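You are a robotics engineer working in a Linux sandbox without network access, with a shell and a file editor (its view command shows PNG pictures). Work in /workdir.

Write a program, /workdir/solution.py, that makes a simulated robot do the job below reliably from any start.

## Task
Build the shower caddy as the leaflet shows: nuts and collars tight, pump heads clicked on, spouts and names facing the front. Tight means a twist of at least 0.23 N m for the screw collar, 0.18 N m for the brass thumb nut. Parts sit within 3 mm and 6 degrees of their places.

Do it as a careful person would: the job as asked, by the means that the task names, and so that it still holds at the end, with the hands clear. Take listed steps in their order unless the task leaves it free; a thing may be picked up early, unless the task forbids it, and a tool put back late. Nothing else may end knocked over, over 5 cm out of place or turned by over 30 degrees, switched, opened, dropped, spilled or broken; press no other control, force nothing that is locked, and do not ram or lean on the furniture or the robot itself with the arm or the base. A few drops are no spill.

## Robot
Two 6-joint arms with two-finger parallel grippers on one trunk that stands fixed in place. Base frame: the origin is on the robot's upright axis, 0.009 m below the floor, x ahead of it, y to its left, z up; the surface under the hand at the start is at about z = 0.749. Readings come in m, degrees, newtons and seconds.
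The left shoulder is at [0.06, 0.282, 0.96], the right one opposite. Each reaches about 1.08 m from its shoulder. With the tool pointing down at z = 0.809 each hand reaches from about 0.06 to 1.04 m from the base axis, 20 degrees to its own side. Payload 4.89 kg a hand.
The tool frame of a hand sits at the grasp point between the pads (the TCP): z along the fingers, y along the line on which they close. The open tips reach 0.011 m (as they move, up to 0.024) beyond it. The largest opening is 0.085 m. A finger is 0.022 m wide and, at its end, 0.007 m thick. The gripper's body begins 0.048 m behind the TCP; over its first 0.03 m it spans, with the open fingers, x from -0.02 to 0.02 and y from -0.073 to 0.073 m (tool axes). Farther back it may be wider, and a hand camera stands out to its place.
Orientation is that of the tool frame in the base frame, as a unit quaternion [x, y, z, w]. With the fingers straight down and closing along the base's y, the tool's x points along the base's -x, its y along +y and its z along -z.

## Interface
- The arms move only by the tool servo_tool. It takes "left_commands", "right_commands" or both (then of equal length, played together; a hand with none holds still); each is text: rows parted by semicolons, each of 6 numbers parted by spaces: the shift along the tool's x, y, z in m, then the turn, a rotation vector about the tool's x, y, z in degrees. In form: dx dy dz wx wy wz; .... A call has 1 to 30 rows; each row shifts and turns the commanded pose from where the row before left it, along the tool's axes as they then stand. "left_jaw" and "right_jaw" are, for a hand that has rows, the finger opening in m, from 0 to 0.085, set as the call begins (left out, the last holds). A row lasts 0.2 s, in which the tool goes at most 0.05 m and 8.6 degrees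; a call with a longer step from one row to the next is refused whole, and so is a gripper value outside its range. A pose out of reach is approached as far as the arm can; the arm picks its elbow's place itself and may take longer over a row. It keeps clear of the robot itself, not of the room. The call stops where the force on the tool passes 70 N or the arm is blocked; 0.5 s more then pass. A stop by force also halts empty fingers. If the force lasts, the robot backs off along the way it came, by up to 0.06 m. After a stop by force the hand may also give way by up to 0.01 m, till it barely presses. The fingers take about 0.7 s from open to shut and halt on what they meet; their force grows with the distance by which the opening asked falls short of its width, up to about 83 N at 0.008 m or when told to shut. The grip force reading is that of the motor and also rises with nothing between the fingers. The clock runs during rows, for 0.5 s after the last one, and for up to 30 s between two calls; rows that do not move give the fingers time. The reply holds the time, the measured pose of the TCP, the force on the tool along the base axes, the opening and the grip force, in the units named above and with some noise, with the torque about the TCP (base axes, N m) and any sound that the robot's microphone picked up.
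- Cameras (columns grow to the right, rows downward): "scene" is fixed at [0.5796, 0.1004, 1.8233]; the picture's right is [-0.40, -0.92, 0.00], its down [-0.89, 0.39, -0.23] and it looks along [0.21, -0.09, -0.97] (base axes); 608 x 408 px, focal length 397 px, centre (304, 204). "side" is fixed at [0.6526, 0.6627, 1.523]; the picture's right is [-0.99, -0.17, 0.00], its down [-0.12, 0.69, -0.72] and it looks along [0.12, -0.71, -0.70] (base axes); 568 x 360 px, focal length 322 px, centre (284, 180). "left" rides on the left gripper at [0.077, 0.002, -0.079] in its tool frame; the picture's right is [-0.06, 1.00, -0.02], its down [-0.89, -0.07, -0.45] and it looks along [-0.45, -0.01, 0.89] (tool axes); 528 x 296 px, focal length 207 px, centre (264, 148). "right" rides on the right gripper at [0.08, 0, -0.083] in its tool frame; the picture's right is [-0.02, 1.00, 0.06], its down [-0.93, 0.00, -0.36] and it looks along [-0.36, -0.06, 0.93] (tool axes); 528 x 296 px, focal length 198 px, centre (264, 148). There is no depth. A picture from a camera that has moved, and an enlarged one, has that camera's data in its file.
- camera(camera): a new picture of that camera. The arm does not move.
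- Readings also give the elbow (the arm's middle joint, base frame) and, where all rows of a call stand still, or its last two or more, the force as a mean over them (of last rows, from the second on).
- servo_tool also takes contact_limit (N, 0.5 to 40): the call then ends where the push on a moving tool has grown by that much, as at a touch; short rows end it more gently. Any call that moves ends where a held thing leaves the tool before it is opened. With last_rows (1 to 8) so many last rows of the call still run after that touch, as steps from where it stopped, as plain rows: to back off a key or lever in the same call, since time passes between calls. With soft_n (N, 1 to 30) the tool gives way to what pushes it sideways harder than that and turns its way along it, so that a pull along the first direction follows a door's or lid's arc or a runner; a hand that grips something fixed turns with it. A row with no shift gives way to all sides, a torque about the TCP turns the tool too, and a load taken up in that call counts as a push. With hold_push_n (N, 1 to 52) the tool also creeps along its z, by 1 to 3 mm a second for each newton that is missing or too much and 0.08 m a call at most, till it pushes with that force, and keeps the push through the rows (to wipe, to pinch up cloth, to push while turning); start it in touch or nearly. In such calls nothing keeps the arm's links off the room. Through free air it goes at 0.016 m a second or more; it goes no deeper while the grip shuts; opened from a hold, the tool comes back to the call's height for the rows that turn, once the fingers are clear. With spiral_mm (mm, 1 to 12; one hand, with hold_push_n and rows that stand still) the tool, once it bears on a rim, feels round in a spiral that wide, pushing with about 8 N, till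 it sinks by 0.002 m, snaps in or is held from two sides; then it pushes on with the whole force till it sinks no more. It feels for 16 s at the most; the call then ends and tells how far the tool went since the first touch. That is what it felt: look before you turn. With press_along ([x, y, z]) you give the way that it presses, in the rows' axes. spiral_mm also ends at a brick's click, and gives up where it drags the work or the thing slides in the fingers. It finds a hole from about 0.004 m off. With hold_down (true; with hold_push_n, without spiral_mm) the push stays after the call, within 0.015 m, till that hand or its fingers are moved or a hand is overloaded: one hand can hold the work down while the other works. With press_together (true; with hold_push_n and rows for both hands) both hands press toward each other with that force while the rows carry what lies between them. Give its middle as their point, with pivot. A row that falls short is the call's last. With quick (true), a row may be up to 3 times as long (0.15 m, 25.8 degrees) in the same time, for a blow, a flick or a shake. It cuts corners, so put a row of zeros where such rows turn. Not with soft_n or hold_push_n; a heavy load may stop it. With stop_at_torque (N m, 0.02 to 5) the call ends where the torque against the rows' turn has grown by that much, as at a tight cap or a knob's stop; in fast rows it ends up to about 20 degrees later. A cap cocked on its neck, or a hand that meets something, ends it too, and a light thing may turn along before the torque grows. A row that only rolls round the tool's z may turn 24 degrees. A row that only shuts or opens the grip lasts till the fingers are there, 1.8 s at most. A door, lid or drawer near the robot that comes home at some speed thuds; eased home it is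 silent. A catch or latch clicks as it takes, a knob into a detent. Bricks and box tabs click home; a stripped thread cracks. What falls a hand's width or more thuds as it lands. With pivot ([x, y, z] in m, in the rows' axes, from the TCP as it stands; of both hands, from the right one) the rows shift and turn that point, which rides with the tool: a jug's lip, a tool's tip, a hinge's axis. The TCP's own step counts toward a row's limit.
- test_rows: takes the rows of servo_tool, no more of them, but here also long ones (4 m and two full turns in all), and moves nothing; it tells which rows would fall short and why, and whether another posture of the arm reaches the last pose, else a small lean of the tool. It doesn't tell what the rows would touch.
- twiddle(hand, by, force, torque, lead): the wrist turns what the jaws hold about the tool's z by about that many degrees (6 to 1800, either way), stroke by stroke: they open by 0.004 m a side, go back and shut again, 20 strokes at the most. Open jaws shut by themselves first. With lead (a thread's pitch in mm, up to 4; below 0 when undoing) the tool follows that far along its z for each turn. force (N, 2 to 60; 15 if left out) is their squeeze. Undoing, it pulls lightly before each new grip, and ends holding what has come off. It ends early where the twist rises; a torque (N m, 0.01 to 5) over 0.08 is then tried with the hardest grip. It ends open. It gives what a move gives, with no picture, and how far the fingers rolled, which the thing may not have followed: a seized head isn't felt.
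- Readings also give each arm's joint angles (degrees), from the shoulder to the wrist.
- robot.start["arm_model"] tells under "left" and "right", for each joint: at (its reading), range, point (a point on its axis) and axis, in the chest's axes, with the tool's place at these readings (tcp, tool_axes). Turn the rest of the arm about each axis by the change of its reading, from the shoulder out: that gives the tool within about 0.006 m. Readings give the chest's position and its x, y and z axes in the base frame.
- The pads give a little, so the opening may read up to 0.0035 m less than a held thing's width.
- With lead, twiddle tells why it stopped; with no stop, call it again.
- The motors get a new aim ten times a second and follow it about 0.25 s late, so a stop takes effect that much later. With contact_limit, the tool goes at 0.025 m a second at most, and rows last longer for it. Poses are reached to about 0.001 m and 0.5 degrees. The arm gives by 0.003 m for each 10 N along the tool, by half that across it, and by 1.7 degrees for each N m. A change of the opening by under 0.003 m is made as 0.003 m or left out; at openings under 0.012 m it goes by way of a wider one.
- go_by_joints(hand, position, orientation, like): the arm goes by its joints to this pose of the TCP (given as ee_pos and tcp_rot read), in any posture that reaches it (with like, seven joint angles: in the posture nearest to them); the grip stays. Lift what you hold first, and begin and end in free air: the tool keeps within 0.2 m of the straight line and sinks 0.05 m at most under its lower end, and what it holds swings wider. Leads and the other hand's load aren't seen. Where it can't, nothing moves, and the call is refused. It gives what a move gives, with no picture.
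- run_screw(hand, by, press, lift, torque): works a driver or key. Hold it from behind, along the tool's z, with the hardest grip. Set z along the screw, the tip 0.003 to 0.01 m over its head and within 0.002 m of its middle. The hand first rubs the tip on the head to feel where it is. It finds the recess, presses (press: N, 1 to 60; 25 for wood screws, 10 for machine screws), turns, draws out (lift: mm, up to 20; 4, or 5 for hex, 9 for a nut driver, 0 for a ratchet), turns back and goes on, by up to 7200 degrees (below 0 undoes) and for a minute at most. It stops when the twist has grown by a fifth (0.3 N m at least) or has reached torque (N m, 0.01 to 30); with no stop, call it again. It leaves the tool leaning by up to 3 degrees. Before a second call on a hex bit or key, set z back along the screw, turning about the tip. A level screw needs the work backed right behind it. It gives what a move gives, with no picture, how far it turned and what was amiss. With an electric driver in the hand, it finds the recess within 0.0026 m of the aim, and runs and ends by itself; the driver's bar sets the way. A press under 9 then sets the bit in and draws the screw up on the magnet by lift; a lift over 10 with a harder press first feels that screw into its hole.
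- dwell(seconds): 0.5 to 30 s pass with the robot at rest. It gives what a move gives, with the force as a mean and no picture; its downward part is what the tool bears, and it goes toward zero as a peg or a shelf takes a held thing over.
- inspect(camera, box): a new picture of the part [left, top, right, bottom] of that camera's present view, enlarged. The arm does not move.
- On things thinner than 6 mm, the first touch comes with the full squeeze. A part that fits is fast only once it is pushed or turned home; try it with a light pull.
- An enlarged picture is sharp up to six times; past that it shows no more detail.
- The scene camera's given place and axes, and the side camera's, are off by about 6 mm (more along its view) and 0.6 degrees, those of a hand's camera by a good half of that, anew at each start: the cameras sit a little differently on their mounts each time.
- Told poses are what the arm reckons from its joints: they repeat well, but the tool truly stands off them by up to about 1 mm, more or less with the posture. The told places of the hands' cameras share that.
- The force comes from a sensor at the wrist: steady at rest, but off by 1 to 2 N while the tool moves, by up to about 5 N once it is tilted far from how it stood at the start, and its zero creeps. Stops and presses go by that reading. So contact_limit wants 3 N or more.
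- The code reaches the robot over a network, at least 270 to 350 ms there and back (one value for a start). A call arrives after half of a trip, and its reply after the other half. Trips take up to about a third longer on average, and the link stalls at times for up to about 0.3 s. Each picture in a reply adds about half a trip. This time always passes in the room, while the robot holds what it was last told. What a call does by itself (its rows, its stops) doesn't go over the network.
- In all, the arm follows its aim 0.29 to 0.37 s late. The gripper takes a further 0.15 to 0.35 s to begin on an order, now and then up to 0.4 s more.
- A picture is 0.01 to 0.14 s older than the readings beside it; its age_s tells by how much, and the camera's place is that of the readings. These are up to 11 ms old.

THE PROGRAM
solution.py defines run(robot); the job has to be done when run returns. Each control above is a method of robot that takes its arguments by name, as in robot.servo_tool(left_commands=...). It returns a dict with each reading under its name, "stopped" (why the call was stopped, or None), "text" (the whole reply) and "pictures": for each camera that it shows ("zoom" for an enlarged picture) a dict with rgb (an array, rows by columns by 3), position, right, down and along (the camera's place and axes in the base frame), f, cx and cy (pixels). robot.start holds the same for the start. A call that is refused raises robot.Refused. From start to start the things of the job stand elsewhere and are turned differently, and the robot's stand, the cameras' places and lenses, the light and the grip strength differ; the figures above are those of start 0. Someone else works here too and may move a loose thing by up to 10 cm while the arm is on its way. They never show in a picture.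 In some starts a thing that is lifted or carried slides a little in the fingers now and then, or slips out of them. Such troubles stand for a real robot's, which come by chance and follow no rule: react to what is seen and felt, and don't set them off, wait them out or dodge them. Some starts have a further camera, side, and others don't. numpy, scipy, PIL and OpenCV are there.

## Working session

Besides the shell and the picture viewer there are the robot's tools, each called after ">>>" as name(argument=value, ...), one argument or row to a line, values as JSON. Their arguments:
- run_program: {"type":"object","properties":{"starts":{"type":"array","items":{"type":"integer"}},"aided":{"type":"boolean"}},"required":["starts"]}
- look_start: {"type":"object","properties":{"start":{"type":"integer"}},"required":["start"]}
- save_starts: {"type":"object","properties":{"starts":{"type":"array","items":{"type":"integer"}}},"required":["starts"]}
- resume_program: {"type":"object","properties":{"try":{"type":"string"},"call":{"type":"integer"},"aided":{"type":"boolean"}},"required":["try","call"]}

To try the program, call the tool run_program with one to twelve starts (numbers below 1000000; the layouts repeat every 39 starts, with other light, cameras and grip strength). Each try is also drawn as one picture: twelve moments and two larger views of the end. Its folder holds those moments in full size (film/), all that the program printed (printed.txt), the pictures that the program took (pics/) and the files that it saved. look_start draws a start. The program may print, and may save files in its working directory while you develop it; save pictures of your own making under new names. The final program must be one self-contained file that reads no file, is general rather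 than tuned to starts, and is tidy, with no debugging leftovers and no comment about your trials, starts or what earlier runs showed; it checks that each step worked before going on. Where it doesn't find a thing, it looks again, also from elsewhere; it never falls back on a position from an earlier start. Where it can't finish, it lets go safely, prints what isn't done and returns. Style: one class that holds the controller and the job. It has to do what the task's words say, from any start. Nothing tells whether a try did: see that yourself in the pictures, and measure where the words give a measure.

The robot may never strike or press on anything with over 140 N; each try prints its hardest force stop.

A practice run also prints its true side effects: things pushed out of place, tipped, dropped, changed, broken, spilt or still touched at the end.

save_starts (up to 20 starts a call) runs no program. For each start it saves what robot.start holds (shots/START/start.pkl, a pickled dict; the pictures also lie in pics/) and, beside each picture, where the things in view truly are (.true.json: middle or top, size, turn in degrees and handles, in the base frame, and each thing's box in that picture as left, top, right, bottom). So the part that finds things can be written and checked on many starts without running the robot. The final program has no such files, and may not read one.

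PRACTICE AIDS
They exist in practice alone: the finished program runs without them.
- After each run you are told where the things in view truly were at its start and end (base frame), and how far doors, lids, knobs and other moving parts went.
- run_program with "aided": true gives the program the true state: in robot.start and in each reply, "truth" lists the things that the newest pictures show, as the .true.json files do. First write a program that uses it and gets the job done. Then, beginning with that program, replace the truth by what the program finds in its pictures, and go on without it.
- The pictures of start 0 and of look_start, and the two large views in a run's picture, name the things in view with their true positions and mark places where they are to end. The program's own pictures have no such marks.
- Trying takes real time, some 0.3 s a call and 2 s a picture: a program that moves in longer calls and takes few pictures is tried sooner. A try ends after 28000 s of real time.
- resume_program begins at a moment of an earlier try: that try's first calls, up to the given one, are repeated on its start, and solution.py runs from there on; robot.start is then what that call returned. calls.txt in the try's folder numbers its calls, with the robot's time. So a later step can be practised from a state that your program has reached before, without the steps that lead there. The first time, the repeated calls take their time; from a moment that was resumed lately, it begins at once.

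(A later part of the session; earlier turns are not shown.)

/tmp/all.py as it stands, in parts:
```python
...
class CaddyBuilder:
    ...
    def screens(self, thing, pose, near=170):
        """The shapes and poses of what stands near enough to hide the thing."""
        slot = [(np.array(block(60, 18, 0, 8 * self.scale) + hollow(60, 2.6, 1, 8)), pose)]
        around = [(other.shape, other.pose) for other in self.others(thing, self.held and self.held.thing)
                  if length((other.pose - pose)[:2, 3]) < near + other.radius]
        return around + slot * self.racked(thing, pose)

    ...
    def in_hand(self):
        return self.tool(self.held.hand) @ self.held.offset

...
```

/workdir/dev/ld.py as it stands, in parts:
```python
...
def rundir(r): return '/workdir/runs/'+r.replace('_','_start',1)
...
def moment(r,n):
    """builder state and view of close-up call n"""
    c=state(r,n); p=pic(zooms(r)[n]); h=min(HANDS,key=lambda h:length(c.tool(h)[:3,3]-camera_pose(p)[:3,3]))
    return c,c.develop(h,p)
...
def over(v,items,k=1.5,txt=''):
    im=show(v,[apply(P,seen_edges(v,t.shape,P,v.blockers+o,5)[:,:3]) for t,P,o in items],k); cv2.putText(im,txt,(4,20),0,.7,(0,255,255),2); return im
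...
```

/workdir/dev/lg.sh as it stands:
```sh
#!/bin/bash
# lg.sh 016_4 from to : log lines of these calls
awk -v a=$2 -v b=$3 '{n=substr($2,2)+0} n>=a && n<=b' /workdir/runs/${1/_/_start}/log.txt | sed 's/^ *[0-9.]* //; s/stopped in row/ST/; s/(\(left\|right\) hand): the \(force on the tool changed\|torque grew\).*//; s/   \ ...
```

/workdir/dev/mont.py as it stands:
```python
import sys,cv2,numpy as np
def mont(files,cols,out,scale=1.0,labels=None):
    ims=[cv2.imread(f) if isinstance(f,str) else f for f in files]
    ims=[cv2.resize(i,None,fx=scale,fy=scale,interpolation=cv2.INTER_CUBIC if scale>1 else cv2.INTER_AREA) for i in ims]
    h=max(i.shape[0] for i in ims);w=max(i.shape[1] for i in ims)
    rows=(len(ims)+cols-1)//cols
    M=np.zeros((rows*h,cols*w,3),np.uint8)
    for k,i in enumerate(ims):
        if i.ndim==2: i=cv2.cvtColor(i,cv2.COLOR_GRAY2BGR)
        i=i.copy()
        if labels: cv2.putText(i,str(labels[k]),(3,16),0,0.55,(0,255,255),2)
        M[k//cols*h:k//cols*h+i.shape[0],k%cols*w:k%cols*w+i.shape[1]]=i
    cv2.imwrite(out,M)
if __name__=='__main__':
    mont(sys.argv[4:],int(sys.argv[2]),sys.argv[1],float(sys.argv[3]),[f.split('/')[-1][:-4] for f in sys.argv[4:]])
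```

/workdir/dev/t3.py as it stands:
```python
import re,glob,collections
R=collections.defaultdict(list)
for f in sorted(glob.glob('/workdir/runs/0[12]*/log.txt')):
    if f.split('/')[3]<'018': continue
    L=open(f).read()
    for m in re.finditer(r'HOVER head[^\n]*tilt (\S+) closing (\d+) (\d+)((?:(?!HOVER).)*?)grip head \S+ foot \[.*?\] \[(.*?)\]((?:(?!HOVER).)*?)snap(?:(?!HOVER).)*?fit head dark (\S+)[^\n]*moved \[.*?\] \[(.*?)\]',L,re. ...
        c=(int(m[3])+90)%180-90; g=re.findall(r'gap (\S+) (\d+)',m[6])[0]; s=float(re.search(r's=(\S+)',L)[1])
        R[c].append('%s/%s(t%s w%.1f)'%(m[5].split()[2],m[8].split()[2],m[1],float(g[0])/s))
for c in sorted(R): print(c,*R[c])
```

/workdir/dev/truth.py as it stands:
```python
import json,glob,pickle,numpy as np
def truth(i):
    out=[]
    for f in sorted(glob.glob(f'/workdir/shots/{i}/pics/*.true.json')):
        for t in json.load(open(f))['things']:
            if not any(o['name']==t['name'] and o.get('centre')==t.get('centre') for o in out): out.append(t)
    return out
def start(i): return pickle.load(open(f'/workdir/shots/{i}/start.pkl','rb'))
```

>>> run_program(
  starts=[18,24,48,69,25,6,19,72],
)

```text
start 18: the program ran to its end; ended at 1273 s after 647 calls; force stops 0; side effects: none; picture: runs/028_start18/film.png
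truly, at the start (base frame, m): caddy base middle [0.876, 0.13, 0.804], turned 97.0 degrees; green caddy bottle middle [0.824, 0.465, 0.801], turned -31.0 degrees; dip tube pump middle [0.918, -0.108, 0.818], turned 28.0 degrees; green name plate middle [0.861, -0.29, 0.763], turned -82.0 degrees; orange caddy bottle middle [0.818, 0.32, 0.801], turned -41.0 degrees; dip tube pump middle [0.918, -0.159, 0.818], turned -97.0 degrees; orange name plate middle [0.871, -0.367, 0.763], turned 98.0 degrees; pink caddy bottle middle [0.903, 0.341, 0.801], turned 42.0 degrees; dip tube pump middle [0.918, -0.21, 0.818], turned -103.0 degrees; pink name plate middle [0.85, -0.214, 0.763], turned -82.0 degrees; lock plate middle [0.711, 0.075, 0.759], turned 86.0 degrees; white drip tray middle [0.623, -0.009, 0.752], turned -92.0 degrees; screw collar middle [0.632, 0.283, 0.751], turned -45.0 degrees; pump head middle [0.742, 0.267, 0.753], turned 170.0 degrees; screw collar middle [0.719, 0.314, 0.751], turned -121.0 degrees; pump head middle [0.623, 0.344, 0.753], turned -83.0 degrees
truly, at the end (base frame, m): caddy base middle [0.83, 0.08, 0.804], turned -96.0 degrees; green caddy bottle middle [0.861, 0.142, 0.808], turned -6.0 degrees; dip tube pump middle [0.861, 0.142, 0.833], turned 32.0 degrees; green name plate middle [0.783, 0.149, 0.764], turned -95.0 degrees; orange caddy bottle middle [0.855, 0.078, 0.808], turned -7.0 degrees; dip tube pump middle [0.856, 0.078, 0.833], turned -117.0 degrees; orange name plate middle [0.776, 0.086, 0.764], turned -96.0 degrees; pink caddy bottle middle [0.849, 0.014, 0.808], turned -6.0 degrees; dip tube pump middle [0.849, 0.014, 0.833], turned -110.0 degrees; pink name plate middle [0.769, 0.021, 0.764], turned -96.0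 degrees; lock plate middle [0.855, 0.078, 0.845], turned 85.0 degrees; white drip tray middle [0.806, 0.083, 0.759], turned -96.0 degrees; screw collar middle [0.855, 0.078, 0.863], turned -66.0 degrees; pump head middle [0.834, 0.015, 0.898], turned -94.0 degrees; screw collar middle [0.861, 0.142, 0.863], turned -135.0 degrees; pump head middle [0.841, 0.079, 0.898], turned -95.0 degrees
Mishap: the head was not gripped: it is not between the fingers
The caddy is built.

start 24: the program ran to its end; ended at 562 s after 341 calls; force stops 0; side effects: none; picture: runs/028_start24/film.png
truly, at the start (base frame, m): caddy base middle [0.903, -0.026, 0.81], turned -79.0 degrees; green caddy bottle middle [0.665, 0.467, 0.806], turned -71.0 degrees; dip tube pump middle [0.873, -0.251, 0.825], turned 129.0 degrees; green name plate middle [0.788, -0.308, 0.764], turned 95.0 degrees; orange caddy bottle middle [0.832, 0.409, 0.806], turned -53.0 degrees; dip tube pump middle [0.906, -0.296, 0.825], turned 14.0 degrees; orange name plate middle [0.794, -0.393, 0.764], turned 95.0 degrees; pink caddy bottle middle [0.928, 0.279, 0.806], turned -17.0 degrees; dip tube pump middle [0.94, -0.341, 0.825], turned -6.0 degrees; pink name plate middle [0.782, -0.233, 0.764], turned 94.0 degrees; lock plate middle [0.763, 0.04, 0.758], turned 113.0 degrees; white drip tray middle [0.686, 0.027, 0.753], turned -87.0 degrees; screw collar middle [0.764, 0.228, 0.751], turned 151.0 degrees; pump head middle [0.665, 0.187, 0.754], turned -74.0 degrees; screw collar middle [0.862, 0.308, 0.751], turned 17.0 degrees; pump head middle [0.678, 0.249, 0.754], turned 60.0 degrees
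truly, at the end (base frame, m): caddy base middle [0.903, -0.026, 0.81], turned -79.0 degrees; green caddy bottle middle [0.917, 0.049, 0.813], turned -79.0 degrees; dip tube pump middle [0.873, -0.251, 0.825], turned 129.0 degrees; green name plate middle [0.788, -0.308, 0.764], turned 95.0 degrees; orange caddy bottle middle [0.931, -0.021, 0.813], turned -78.0 degrees; dip tube pump middle [0.906, -0.296, 0.825], turned 14.0 degrees; orange name plate middle [0.794, -0.393, 0.764], turned 95.0 degrees; pink caddy bottle middle [0.945, -0.091, 0.813], turned -79.0 degrees; dip tube pump middle [0.94, -0.341, 0.825], turned -6.0 degrees; pink name plate middle [0.782, -0.233, 0.764], turned 94.0 degrees; lock plate middle [0.765, 0.039, 0.758], turned 114.0 degrees; white drip tray middle [0.877, -0.031, 0.76], turned -79.0 degrees; screw collar middle [0.764, 0.228, 0.751], turned 151.0 degrees; pump head middle [0.665, 0.187, 0.754], turned -74.0 degrees; screw collar middle [0.862, 0.308, 0.751], turned 17.0 degrees; pump head middle [0.678, 0.249, 0.754], turned 60.0 degrees
Mishap: the bottle has slipped out of the fingers
Mishap: the base is not where it should be
Mishap: the base is not where it should be
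Mishap: the base is not where it should be
Mishap: the base is not where it should be
Not done: plate, nut, nut, pump, pump, pump, collar, collar, collar, head, head, head, green name, orange name, pink name

start 48: the program ran to its end; ended at 1598 s after 753 calls; force stops 0; side effects: none; picture: runs/028_start48/film.png
truly, at the start (base frame, m): caddy base middle [0.916, -0.026, 0.799], turned -87.0 degrees; green caddy bottle middle [0.979, 0.255, 0.796], turned 44.0 degrees; dip tube pump middle [0.894, -0.308, 0.814], turned 164.0 degrees; green name plate middle [0.713, -0.395, 0.754], turned 76.0 degrees; orange caddy bottle middle [0.816, 0.432, 0.796], turned -102.0 degrees; dip tube pump middle [0.861, -0.352, 0.814], turned 112.0 degrees; orange name plate middle [0.733, -0.314, 0.754], turned 76.0 degrees; pink caddy bottle middle [0.829, 0.193, 0.796], turned -112.0 degrees; dip tube pump middle [0.828, -0.396, 0.814], turned 160.0 degrees; pink name plate middle [0.753, -0.234, 0.754], turned 76.0 degrees; lock plate middle [0.736, -0.023, 0.749], turned 81.0 degrees; white drip tray middle [0.645, -0.082, 0.743], turned -82.0 degrees; screw collar middle [0.746, 0.164, 0.742], turned -102.0 degrees; pump head middle [0.681, 0.183, 0.744], turned -88.0 degrees; screw collar middle [0.647, -0.244, 0.742], turned -54.0 degrees; pump head middle [0.666, 0.252, 0.744], turned -109.0 degrees
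truly, at the end (base frame, m): caddy base middle [0.868, -0.041, 0.799], turned -95.0 degrees; green caddy bottle middle [0.902, 0.027, 0.803], turned 85.0 degrees; dip tube pump middle [0.902, 0.026, 0.83], turned -159.0 degrees; green name plate middle [0.816, 0.033, 0.755], turned -95.0 degrees; orange caddy bottle middle [0.895, -0.043, 0.803], turned -95.0 degrees; dip tube pump middle [0.895, -0.043, 0.83], turned 119.0 degrees; orange name plate middle [0.81, -0.036, 0.755], turned -95.0 degrees; pink caddy bottle middle [0.889, -0.113, 0.803], turned 175.0 degrees; dip tube pump middle [0.889, -0.114, 0.83], turned -141.0 degrees; pink name plate middle [0.804, -0.106, 0.755], turned -95.0 degrees; lock plate middle [0.896, -0.044, 0.843], turned 85.0 degrees; white drip tray middle [0.844, -0.039, 0.75], turned -95.0 degrees; screw collar middle [0.895, -0.043, 0.863], turned -172.0 degrees; pump head middle [0.879, -0.043, 0.901], turned -92.0 degrees; screw collar middle [0.889, -0.113, 0.863], turned -79.0 degrees; pump head middle [0.886, 0.028, 0.9], turned -95.0 degrees
Mishap: the head is not where it should be
The caddy is built.

start 69: the program ran to its end; ended at 1881 s after 896 calls; force stops 0; side effects: none; picture: runs/028_start69/film.png
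truly, at the start (base frame, m): caddy base middle [0.928, -0.141, 0.797], turned -109.0 degrees; green caddy bottle middle [0.91, 0.184, 0.794], turned -28.0 degrees; dip tube pump middle [0.871, -0.337, 0.813], turned -164.0 degrees; green name plate middle [0.761, -0.547, 0.751], turned 84.0 degrees; orange caddy bottle middle [0.873, 0.279, 0.794], turned 107.0 degrees; dip tube pump middle [0.857, -0.392, 0.813], turned -127.0 degrees; orange name plate middle [0.78, -0.377, 0.751], turned 84.0 degrees; pink caddy bottle middle [1.06, 0.13, 0.794], turned 7.0 degrees; dip tube pump middle [0.843, -0.448, 0.813], turned -16.0 degrees; pink name plate middle [0.771, -0.462, 0.751], turned 84.0 degrees; lock plate middle [0.759, -0.148, 0.745], turned -108.0 degrees; white drip tray middle [0.67, -0.064, 0.74], turned 85.0 degrees; screw collar middle [0.861, 0.134, 0.738], turned -36.0 degrees; pump head middle [0.803, 0.067, 0.741], turned -50.0 degrees; screw collar middle [0.753, 0.154, 0.738], turned -61.0 degrees; pump head middle [0.877, 0.094, 0.741], turned 140.0 degrees
truly, at the end (base frame, m): caddy base middle [0.909, -0.122, 0.797], turned -104.0 degrees; green caddy bottle middle [0.954, -0.059, 0.801], turned -13.0 degrees; dip tube pump middle [0.954, -0.058, 0.829], turned -121.0 degrees; green name plate middle [0.868, -0.038, 0.752], turned -104.0 degrees; orange caddy bottle middle [0.936, -0.129, 0.801], turned 76.0 degrees; dip tube pump middle [0.936, -0.128, 0.829], turned -132.0 degrees; orange name plate middle [0.851, -0.107, 0.752], turned -104.0 degrees; pink caddy bottle middle [0.919, -0.199, 0.801], turned -14.0 degrees; dip tube pump middle [0.918, -0.198, 0.829], turned -32.0 degrees; pink name plate middle [0.834, -0.177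, 0.752], turned -104.0 degrees; lock plate middle [0.937, -0.129, 0.842], turned -104.0 degrees; white drip tray middle [0.884, -0.115, 0.747], turned 76.0 degrees; screw collar middle [0.919, -0.199, 0.862], turned -52.0 degrees; pump head middle [0.92, -0.124, 0.901], turned -104.0 degrees; screw collar middle [0.954, -0.059, 0.862], turned -123.0 degrees; pump head middle [0.902, -0.194, 0.901], turned -104.0 degrees
Mishap: the tray sits askew
Mishap: the tray has slipped out of the fingers
Mishap: the plate has slipped out of the fingers
Mishap: the head has slipped out of the fingers
Mishap: the head has slipped out of the fingers
The caddy is built.

start 25: the program ran to its end; ended at 1506 s after 815 calls; force stops 0; side effects: none; picture: runs/028_start25/film.png
truly, at the start (base frame, m): caddy base middle [0.957, 0.161, 0.792], turned -92.0 degrees; green caddy bottle middle [0.864, 0.542, 0.789], turned 40.0 degrees; dip tube pump middle [0.926, -0.162, 0.806], turned -120.0 degrees; green name plate middle [0.799, -0.166, 0.751], turned -84.0 degrees; orange caddy bottle middle [0.879, 0.367, 0.789], turned -38.0 degrees; dip tube pump middle [0.911, -0.211, 0.806], turned -29.0 degrees; orange name plate middle [0.807, -0.242, 0.751], turned 95.0 degrees; pink caddy bottle middle [0.965, 0.348, 0.789], turned -171.0 degrees; dip tube pump middle [0.897, -0.26, 0.806], turned -39.0 degrees; pink name plate middle [0.815, -0.319, 0.751], turned -84.0 degrees; lock plate middle [0.81, 0.027, 0.748], turned 94.0 degrees; white drip tray middle [0.7, 0.106, 0.74], turned -84.0 degrees; screw collar middle [0.822, 0.247, 0.739], turned -97.0 degrees; pump head middle [0.753, 0.307, 0.741], turned -89.0 degrees; screw collar middle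 [0.741, -0.249, 0.739], turned -121.0 degrees; pump head middle [0.651, 0.37, 0.741], turned -92.0 degrees
truly, at the end (base frame, m): caddy base middle [0.693, 0.14, 0.792], turned -83.0 degrees; green caddy bottle middle [0.71, 0.208, 0.796], turned 7.0 degrees; dip tube pump middle [0.71, 0.208, 0.821], turned -71.0 degrees; green name plate middle [0.747, -0.075, 0.734], turned -76.0 degrees; orange caddy bottle middle [0.718, 0.143, 0.796], turned 7.0 degrees; dip tube pump middle [0.718, 0.143, 0.821], turned 6.0 degrees; orange name plate middle [0.807, -0.242, 0.751], turned 95.0 degrees; pink caddy bottle middle [0.727, 0.079, 0.796], turned -173.0 degrees; dip tube pump middle [0.727, 0.08, 0.821], turned -11.0 degrees; pink name plate middle [0.815, -0.319, 0.751], turned -84.0 degrees; lock plate middle [0.719, 0.142, 0.833], turned 98.0 degrees; white drip tray middle [0.669, 0.137, 0.747], turned -83.0 degrees; screw collar middle [0.718, 0.143, 0.851], turned -52.0 degrees; pump head middle [0.712, 0.078, 0.887], turned -84.0 degrees; screw collar middle [0.727, 0.079, 0.851], turned -80.0 degrees; pump head middle [0.703, 0.141, 0.886], turned -82.0 degrees
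Mishap: the bottle has slipped out of the fingers
Mishap: the collar is not where it should be
Mishap: the name has slipped out of the fingers
Mishap: no hand can bring the name to its seat
Mishap: no hand can bring the name to its seat
Mishap: no hand can bring the name to its seat
Not done: green name, orange name, pink name

start 6: the program ran to its end; ended at 1521 s after 655 calls; force stops 0; side effects: none; picture: runs/028_start6/film.png
truly, at the start (base frame, m): caddy base middle [0.908, -0.037, 0.808], turned -90.0 degrees; green caddy bottle middle [0.808, 0.48, 0.804], turned -33.0 degrees; dip tube pump middle [0.882, -0.264, 0.822], turned -175.0 degrees; green name plate middle [0.79, -0.335, 0.763], turned -81.0 degrees; orange caddy bottle middle [0.808, 0.322, 0.804], turned -5.0 degrees; dip tube pump middle [0.918, -0.303, 0.822], turned -47.0 degrees; orange name plate middle [0.778, -0.254, 0.763], turned 98.0 degrees; pink caddy bottle middle [0.666, 0.429, 0.804], turned -3.0 degrees; dip tube pump middle [0.955, -0.343, 0.822], turned 0.0 degrees; pink name plate middle [0.802, -0.416, 0.763], turned -82.0 degrees; lock plate middle [0.75, -0.032, 0.758], turned 87.0 degrees; white drip tray middle [0.668, -0.003, 0.752], turned -73.0 degrees; screw collar middle [0.864, 0.208, 0.751], turned -164.0 degrees; pump head middle [0.633, 0.168, 0.753], turned -75.0 degrees; screw collar middle [0.747, 0.195, 0.751], turned -88.0 degrees; pump head middle [0.715, 0.277, 0.753], turned -90.0 degrees
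truly, at the end (base frame, m): caddy base middle [0.875, -0.037, 0.808], turned -90.0 degrees; green caddy bottle middle [0.902, 0.032, 0.811], turned -90.0 degrees; dip tube pump middle [0.902, 0.033, 0.838], turned 174.0 degrees; green name plate middle [0.818, 0.032, 0.764], turned -90.0 degrees; orange caddy bottle middle [0.903, -0.037, 0.811], turned 0.0 degrees; dip tube pump middle [0.903, -0.037, 0.838], turned -37.0 degrees; orange name plate middle [0.818, -0.037, 0.764], turned -90.0 degrees; pink caddy bottle middle [0.903, -0.106, 0.811], turned 0.0 degrees; dip tube pump middle [0.903, -0.106, 0.838], turned 21.0 degrees; pink name plate middle [0.818, -0.106, 0.764], turned -89.0 degrees; lock plate middle [0.904, -0.037, 0.851], turned 90.0 degrees; white drip tray middle [0.85, -0.037, 0.759], turned -90.0 degrees; screw collar middle [0.902, 0.032, 0.87], turned -84.0 degrees; pump head middle [0.887, -0.106, 0.907], turned -90.0 degrees; screw collar middle [0.903, -0.037, 0.87], turned 12.0 degrees; pump head middle [0.887, 0.033, 0.907], turned -89.0 degrees
The caddy is built.

start 19: the program ran to its end; ended at 1303 s after 602 calls; force stops 0; side effects: none; picture: runs/028_start19/film.png
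truly, at the start (base frame, m): caddy base middle [0.872, 0.025, 0.82], turned -89.0 degrees; green caddy bottle middle [0.931, 0.511, 0.816], turned 13.0 degrees; dip tube pump middle [0.862, -0.208, 0.836], turned 78.0 degrees; green name plate middle [0.732, -0.156, 0.771], turned 80.0 degrees; orange caddy bottle middle [0.85, 0.3, 0.816], turned -176.0 degrees; dip tube pump middle [0.845, -0.265, 0.836], turned -30.0 degrees; orange name plate middle [0.718, -0.244, 0.771], turned -100.0 degrees; pink caddy bottle middle [0.841, 0.383, 0.816], turned -165.0 degrees; dip tube pump middle [0.829, -0.322, 0.836], turned -42.0 degrees; pink name plate middle [0.703, -0.332, 0.771], turned -100.0 degrees; lock plate middle [0.732, 0.065, 0.764], turned -87.0 degrees; white drip tray middle [0.639, -0.015, 0.759], turned 89.0 degrees; screw collar middle [0.653, -0.177, 0.758], turned -112.0 degrees; pump head middle [0.643, 0.251, 0.76], turned -94.0 degrees; screw collar middle [0.679, 0.449, 0.758], turned -77.0 degrees; pump head middle [0.622, 0.336, 0.76], turned -91.0 degrees
truly, at the end (base frame, m): caddy base middle [0.871, 0.023, 0.82], turned -89.0 degrees; green caddy bottle middle [0.9, 0.099, 0.823], turned 3.0 degrees; dip tube pump middle [0.9, 0.099, 0.853], turned 124.0 degrees; green name plate middle [0.808, 0.097, 0.772], turned -89.0 degrees; orange caddy bottle middle [0.902, 0.024, 0.823], turned -180.0 degrees; dip tube pump middle [0.902, 0.024, 0.853], turned -50.0 degrees; orange name plate middle [0.809, 0.022, 0.772], turned -89.0 degrees; pink caddy bottle middle [0.903, -0.052, 0.823], turned -179.0 degrees; dip tube pump middle [0.902, -0.052, 0.853], turned -32.0 degrees; pink name plate middle [0.81, -0.053, 0.772], turned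 -89.0 degrees; lock plate middle [0.901, 0.024, 0.867], turned 91.0 degrees; white drip tray middle [0.845, 0.022, 0.767], turned 91.0 degrees; screw collar middle [0.903, -0.052, 0.888], turned 13.0 degrees; pump head middle [0.885, -0.052, 0.929], turned -88.0 degrees; screw collar middle [0.9, 0.099, 0.888], turned 50.0 degrees; pump head middle [0.885, 0.025, 0.928], turned -94.0 degrees
Mishap: the head sits askew
The caddy is built.

start 72: the program ran to its end; ended at 1228 s after 605 calls; force stops 0; side effects: none; picture: runs/028_start72/film.png
truly, at the start (base frame, m): caddy base middle [0.952, -0.009, 0.795], turned -97.0 degrees; green caddy bottle middle [1.053, 0.269, 0.792], turned -64.0 degrees; dip tube pump middle [0.908, -0.232, 0.81], turned -132.0 degrees; green name plate middle [0.83, -0.296, 0.753], turned 100.0 degrees; orange caddy bottle middle [0.704, 0.432, 0.792], turned 135.0 degrees; dip tube pump middle [0.918, -0.283, 0.81], turned 129.0 degrees; orange name plate middle [0.84, -0.356, 0.753], turned -81.0 degrees; pink caddy bottle middle [0.96, 0.291, 0.792], turned 86.0 degrees; dip tube pump middle [0.928, -0.334, 0.81], turned -66.0 degrees; pink name plate middle [0.815, -0.202, 0.753], turned -81.0 degrees; lock plate middle [0.831, 0.013, 0.749], turned -87.0 degrees; white drip tray middle [0.741, -0.067, 0.743], turned -79.0 degrees; screw collar middle [0.731, 0.172, 0.741], turned -42.0 degrees; pump head middle [0.864, 0.395, 0.743], turned -164.0 degrees; screw collar middle [0.86, 0.293, 0.741], turned -98.0 degrees; pump head middle [0.928, 0.187, 0.743], turned -98.0 degrees
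truly, at the end (base frame, m): caddy base middle [0.719, 0.18, 0.795], turned -89.0 degrees; green caddy bottle middle [0.745, 0.247, 0.799], turned -90.0 degrees; dip tube pump middle [0.744, 0.247, 0.825], turned -96.0 degrees; green name plate middle [0.664, 0.246, 0.754], turned -89.0 degrees; orange caddy bottle middle [0.745, 0.181, 0.799], turned 92.0 degrees; dip tube pump middle [0.745, 0.181, 0.825], turned 150.0 degrees; orange name plate middle [0.665, 0.18, 0.754], turned -89.0 degrees; pink caddy bottle middle [0.746, 0.115, 0.799], turned 90.0 degrees; dip tube pump middle [0.746, 0.115, 0.825], turned -25.0 degrees; pink name plate middle [0.665, 0.114, 0.754], turned -89.0 degrees; lock plate middle [0.746, 0.182, 0.837], turned -89.0 degrees; white drip tray middle [0.696, 0.181, 0.749], turned -89.0 degrees; screw collar middle [0.745, 0.247, 0.855], turned -168.0 degrees; pump head middle [0.73, 0.18, 0.891], turned -88.0 degrees; screw collar middle [0.745, 0.181, 0.855], turned -178.0 degrees; pump head middle [0.731, 0.114, 0.89], turned -88.0 degrees
The caddy is built.
```

```bash
cd /workdir/dev; sed -i "s/closing (\\\\d+) (\\\\d+)/closing (\\\\S+) (\\\\S+)/; s/int(m\[3\])/float(m[3])/; s/<'018'/<'028'/" t3.py; python3 t3.py; grep -v '   \. ' ../runs/028_start24/log.txt | cut -c1-170 | grep -E "fit base|HOVER plate" | tail -8;  grep -v '   \. ' ../runs/028_start25/log.txt | cut -c1-170 | tail -22 | head -14; grep -v '   \. ' ../runs/028_start69/log.txt | cut -c1-170 | sed -n 6,22p
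```

```text
-90.0 -0./-0.2(t-40 w65.2)
-33.75 1.7/-0.5(t-15 w23.5) -0.2/-5.4(t-20 w23.5) 2.8]/-0.1(t-20 w38.1)
-11.25 0.1/-0.5(t-5 w23.3) -0.2/0.2(t-10 w23.3) -0.2/-0.4(t0 w23.2) -0.3/-0.7(t10 w23.2) -0.2/0.1(t-20 w23.1) -0.2/-0.6(t-40 w23.4) 0.1/-0.(t0 w23.4) 0.6/-0.1(t-10 w23.4)
11.25 0.6/0.4(t-20 w23.1) -0.1/-0.1(t-15 w23.1) -0.5/0.6(t-20 w23.4)
33.75 -1.3/2.1(t0 w23.3) -3.2/0.9(t-20 w23.5) 0.1/3.6(t0 w23.2) -1.6/2.1(t-15 w23.8) -3.4/0.7(t-10 w23.8) -3.7/0.4(t0 w23.4)
 276.6 #159 HOVER plate light [762.5  40.1 753.1] h113.3 t0.0 left tilt -40 closing 270 90 at [35.8  0.   3.6] cost 28
 307.6 #173 fit base light 0.18 [902.  -26.7 743.7] h-79.2 t0.0 moved [0. 0. 0.] [0. 0. 0.] [171, 169]
 350.9 #213 HOVER plate light [763.   41.8 755.3] h-66.7 t0.2 left tilt -40 closing 90 90 at [-35.8   0.    3.6] cost 29
 384.8 #226 fit base light 0.27 [902.2 -27.1 743.5] h-79.3 t0.0 moved [0. 0. 0.] [0. 0. 0.] [224, 222]
 428.4 #266 HOVER plate light [764.1  40.9 755.1] h-66.5 t0.2 left tilt -40 closing 90 90 at [-35.8   0.    3.6] cost 29
 462.3 #279 fit base light 0.22 [902.5 -27.1 743.2] h-79.2 t0.0 moved [0. 0. 0.] [0. 0. 0.] [277, 275]
 505.9 #319 HOVER plate light [763.9  40.6 754.7] h-66.4 t0.4 left tilt -40 closing 90 90 at [-35.8   0.    3.6] cost 29
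 538.6 #332 fit base light 0.30 [902.4 -27.3 743. ] h-79.2 t0.0 moved [0. 0. 0.] [0. 0. 0.] [330, 328]
1365.3 #698 fit name green 0.41 [ 799.4 -166.9  737.4] h95.7 t0.0 moved [ 1.2 -5.8  0.6] [ 0.  -0.   0.3] [698, 696]
1365.3 #698 NAME green [ -0.  -0. 180.]
1365.3 #698 HOVER name green [ 799.4 -166.9  737.4] h-84.3 t0.0 right tilt -20 closing 180 180 at [ 0.   0.  20.5] cost 14
1371.5 #702 fit name green 0.79 [ 799.5 -167.1  736.9] h-84.1 t0.0 moved [ 0.  -0.2 -0.4] [0.  0.  0.2] [702, 700]
1375.9 #704 feel False [-0.  -0.4 -0.2]
1380.8 #706 !!! insert RuntimeError('the name has slipped out of the fingers')
1409.0 #740 FOLLOW [-0.9  1.1  0. ] [ 0.  -0.   0.1]
1426.3 #744 EXAM name [759.  -72.1 732.6] h-75.5 t89.0 -> name 0.91 [758.9 -73.1 734.8] h-75.7 t89.3 [744, 742]
1426.3 #744 LOOK s=0.9321 z=731.1 missing []
1426.3 #744 == STEP name green [-70.  -58.1   6. ] real 1864 cpu 99
1434.3 #748 fit name green 0.90 [759.9 -72.7 733.3] h-75.6 t88.6 moved [ 1.   0.4 -1.4] [-0.2  0.6  0. ] [748, 746]
1434.3 #748 NAME green [-44.3 174.5  -0.5]
1434.3 #748 !!! stopover RuntimeError('no hand can bring the name to its seat')
1466.5 #782 FOLLOW [-0.1  0.1  0. ] [-0.  0.  0.]
  80.8 #44 == STEP tray None [  0.  -25.1   6. ] real 136 cpu 30
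  80.8 #44 HOVER tray light [669.6 -64.1 729.1] h84.7 t0.0 right tilt 0 closing 90 270 at [ 0.   0.  16.4] cost 4
  98.0 #49 fit tray light 0.95 [671.8 -62.1 726.5] h84.6 t0.0 moved [ 2.2  2.  -2.6] [-0.  -0.  -0.1] [49, 47]
 102.6 #51 feel False [-0.4  0.   0.3]
 110.3 #56 grip tray 0.86 foot [-0.6  0.7 -0.2] [-0.  -1.2  0. ]
 110.3 #56 fit base light 0.81 [ 909.  -122.1  731.5] h-104.0 t0.0 moved [-0.  -0.7  0.9] [-0.   0.   0.1] [56, 54]
 115.1 #58 feel False [-0.5 -0.2  0.9]
 115.1 #58 SEEK True [-0.4 -0.3 -0.1] [-0.2 -0.1 -0. ]
 120.4 #63 fit tray light 0.88 [ 883.8 -121.1  739.7] h-103.1 t0.1 moved [-0.2 -5.2  2. ] [-0.  -0.   0.9] [61, 63]
 120.4 #63 !!! insert RuntimeError('the tray sits askew')
 149.4 #97 FOLLOW [-0.3  0.3 -0.7] [ 0.  -0.  -0.2]
 149.4 #97 LOOK s=1.0268 z=729.0 missing []
 149.4 #97 == STEP tray None [  0.  -25.1   6. ] real 202 cpu 39
 149.4 #97 HOVER tray light [ 883.8 -121.1  739.7] h-103.1 t0.1 right tilt 0 closing 270 270 at [ 0.   0.  16.4] cost 4
 168.3 #101 fit tray light 0.92 [ 882.7 -120.3  741.2] h-103.9 t2.6 moved [-0.8  1.   1.5] [-1.5  2.1 -0.8] [101, 99]
 173.2 #103 feel False [ 0.3 -0.2 -0.1]
 177.3 #105 !!! insert RuntimeError('the tray has slipped out of the fingers')
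```

```bash
cd /workdir/dev && cat > t1.py <<'EOF'
from ld import *
ims=[]
for r,ns,name in (('028_24',(328,330),'base'),):
    for n in ns:
        c,v=moment(r,n); t=c.base; v.blockers.append((c.held.thing.shape,c.in_hand())); ims.append(over(v,[(t,t.pose,c.screens(t,t.pose))],1.5,str(n)))
for n in (47,49,56,61): ims.append(cv2.imread(rundir('028_69')+'/ov/%04d.jpg'%n))
mont(ims,2,'../view/a.png',1)
EOF
python3 t1.py; ./lg.sh 028_69 57 60 150
```

```text
#57 r 1 [884.6 -115.8 783.4] F [0.5 -0.1 0.1] T 0.0 0.06 0.01 gap 36.8 38 e37 s-64
#58 r 6 conta=4 [884.2 -116.1 774.1] F [-0.3 0.4 2.3] T -0.23 0.11 -0.07 gap 36.8 37 e38 s-64
#58 feel False [-0.5 -0.2 0.9]
#58 SEEK True [-0.4 -0.3 -0.1] [-0.2 -0.1 -0. ]
#59 r 1 right=0.0458 [884.6 -116.3 773. ] F [0.2 -0.1 0.8] T 0.02 0.01 0.03 gap 46.1 0 e38 s-64
#60 r 3 [884.8 -116.3 813.6] F [0.1 0.4 -0.1] T -0.07 0.0 0.0 gap 45.4 0 e36 s-64
```

View /workdir/view/a.png

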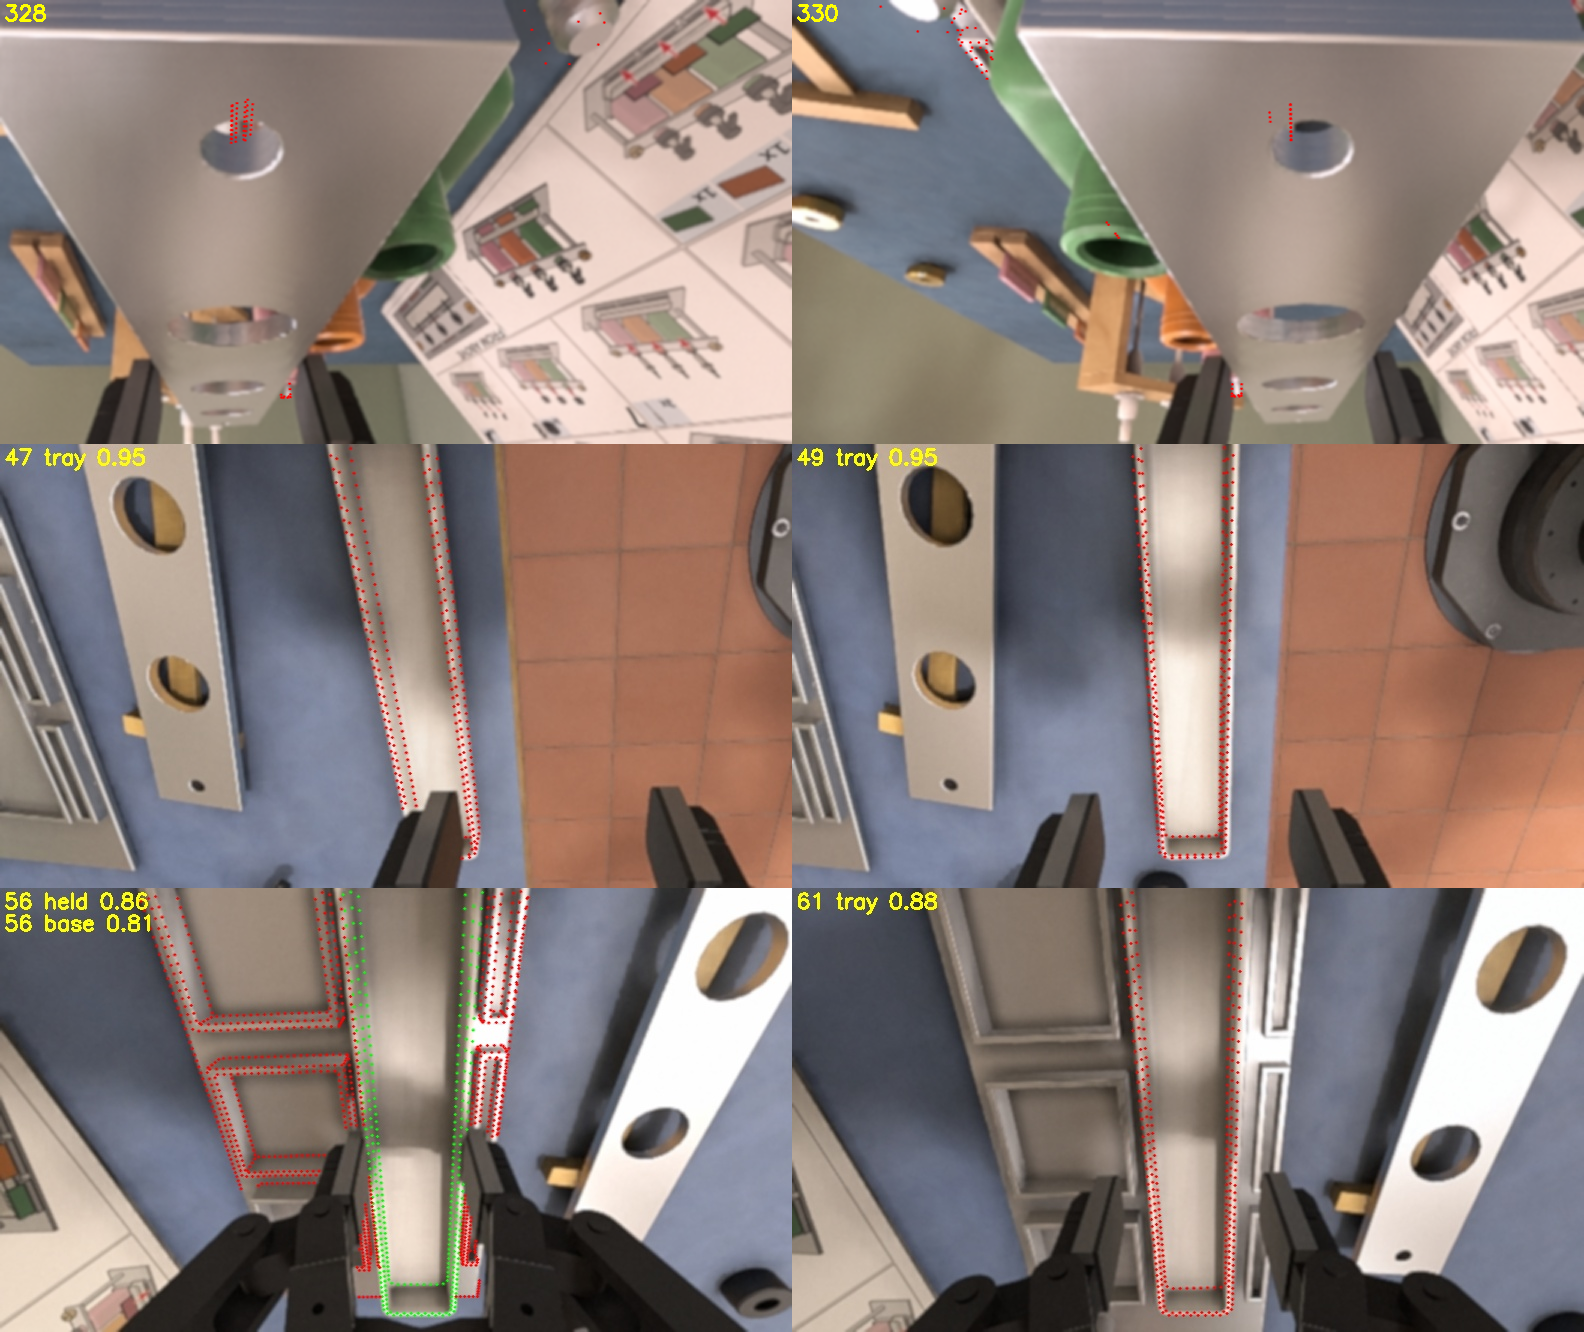

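```bash
cd /workdir && wc -l src/*.py
```

```text
   207 src/a_geometry.py
   109 src/b_parts.py
   270 src/c_vision.py
   176 src/d_plan.py
   524 src/e_look.py
   487 src/f_move.py
   236 src/g_job.py
  2009 total
```

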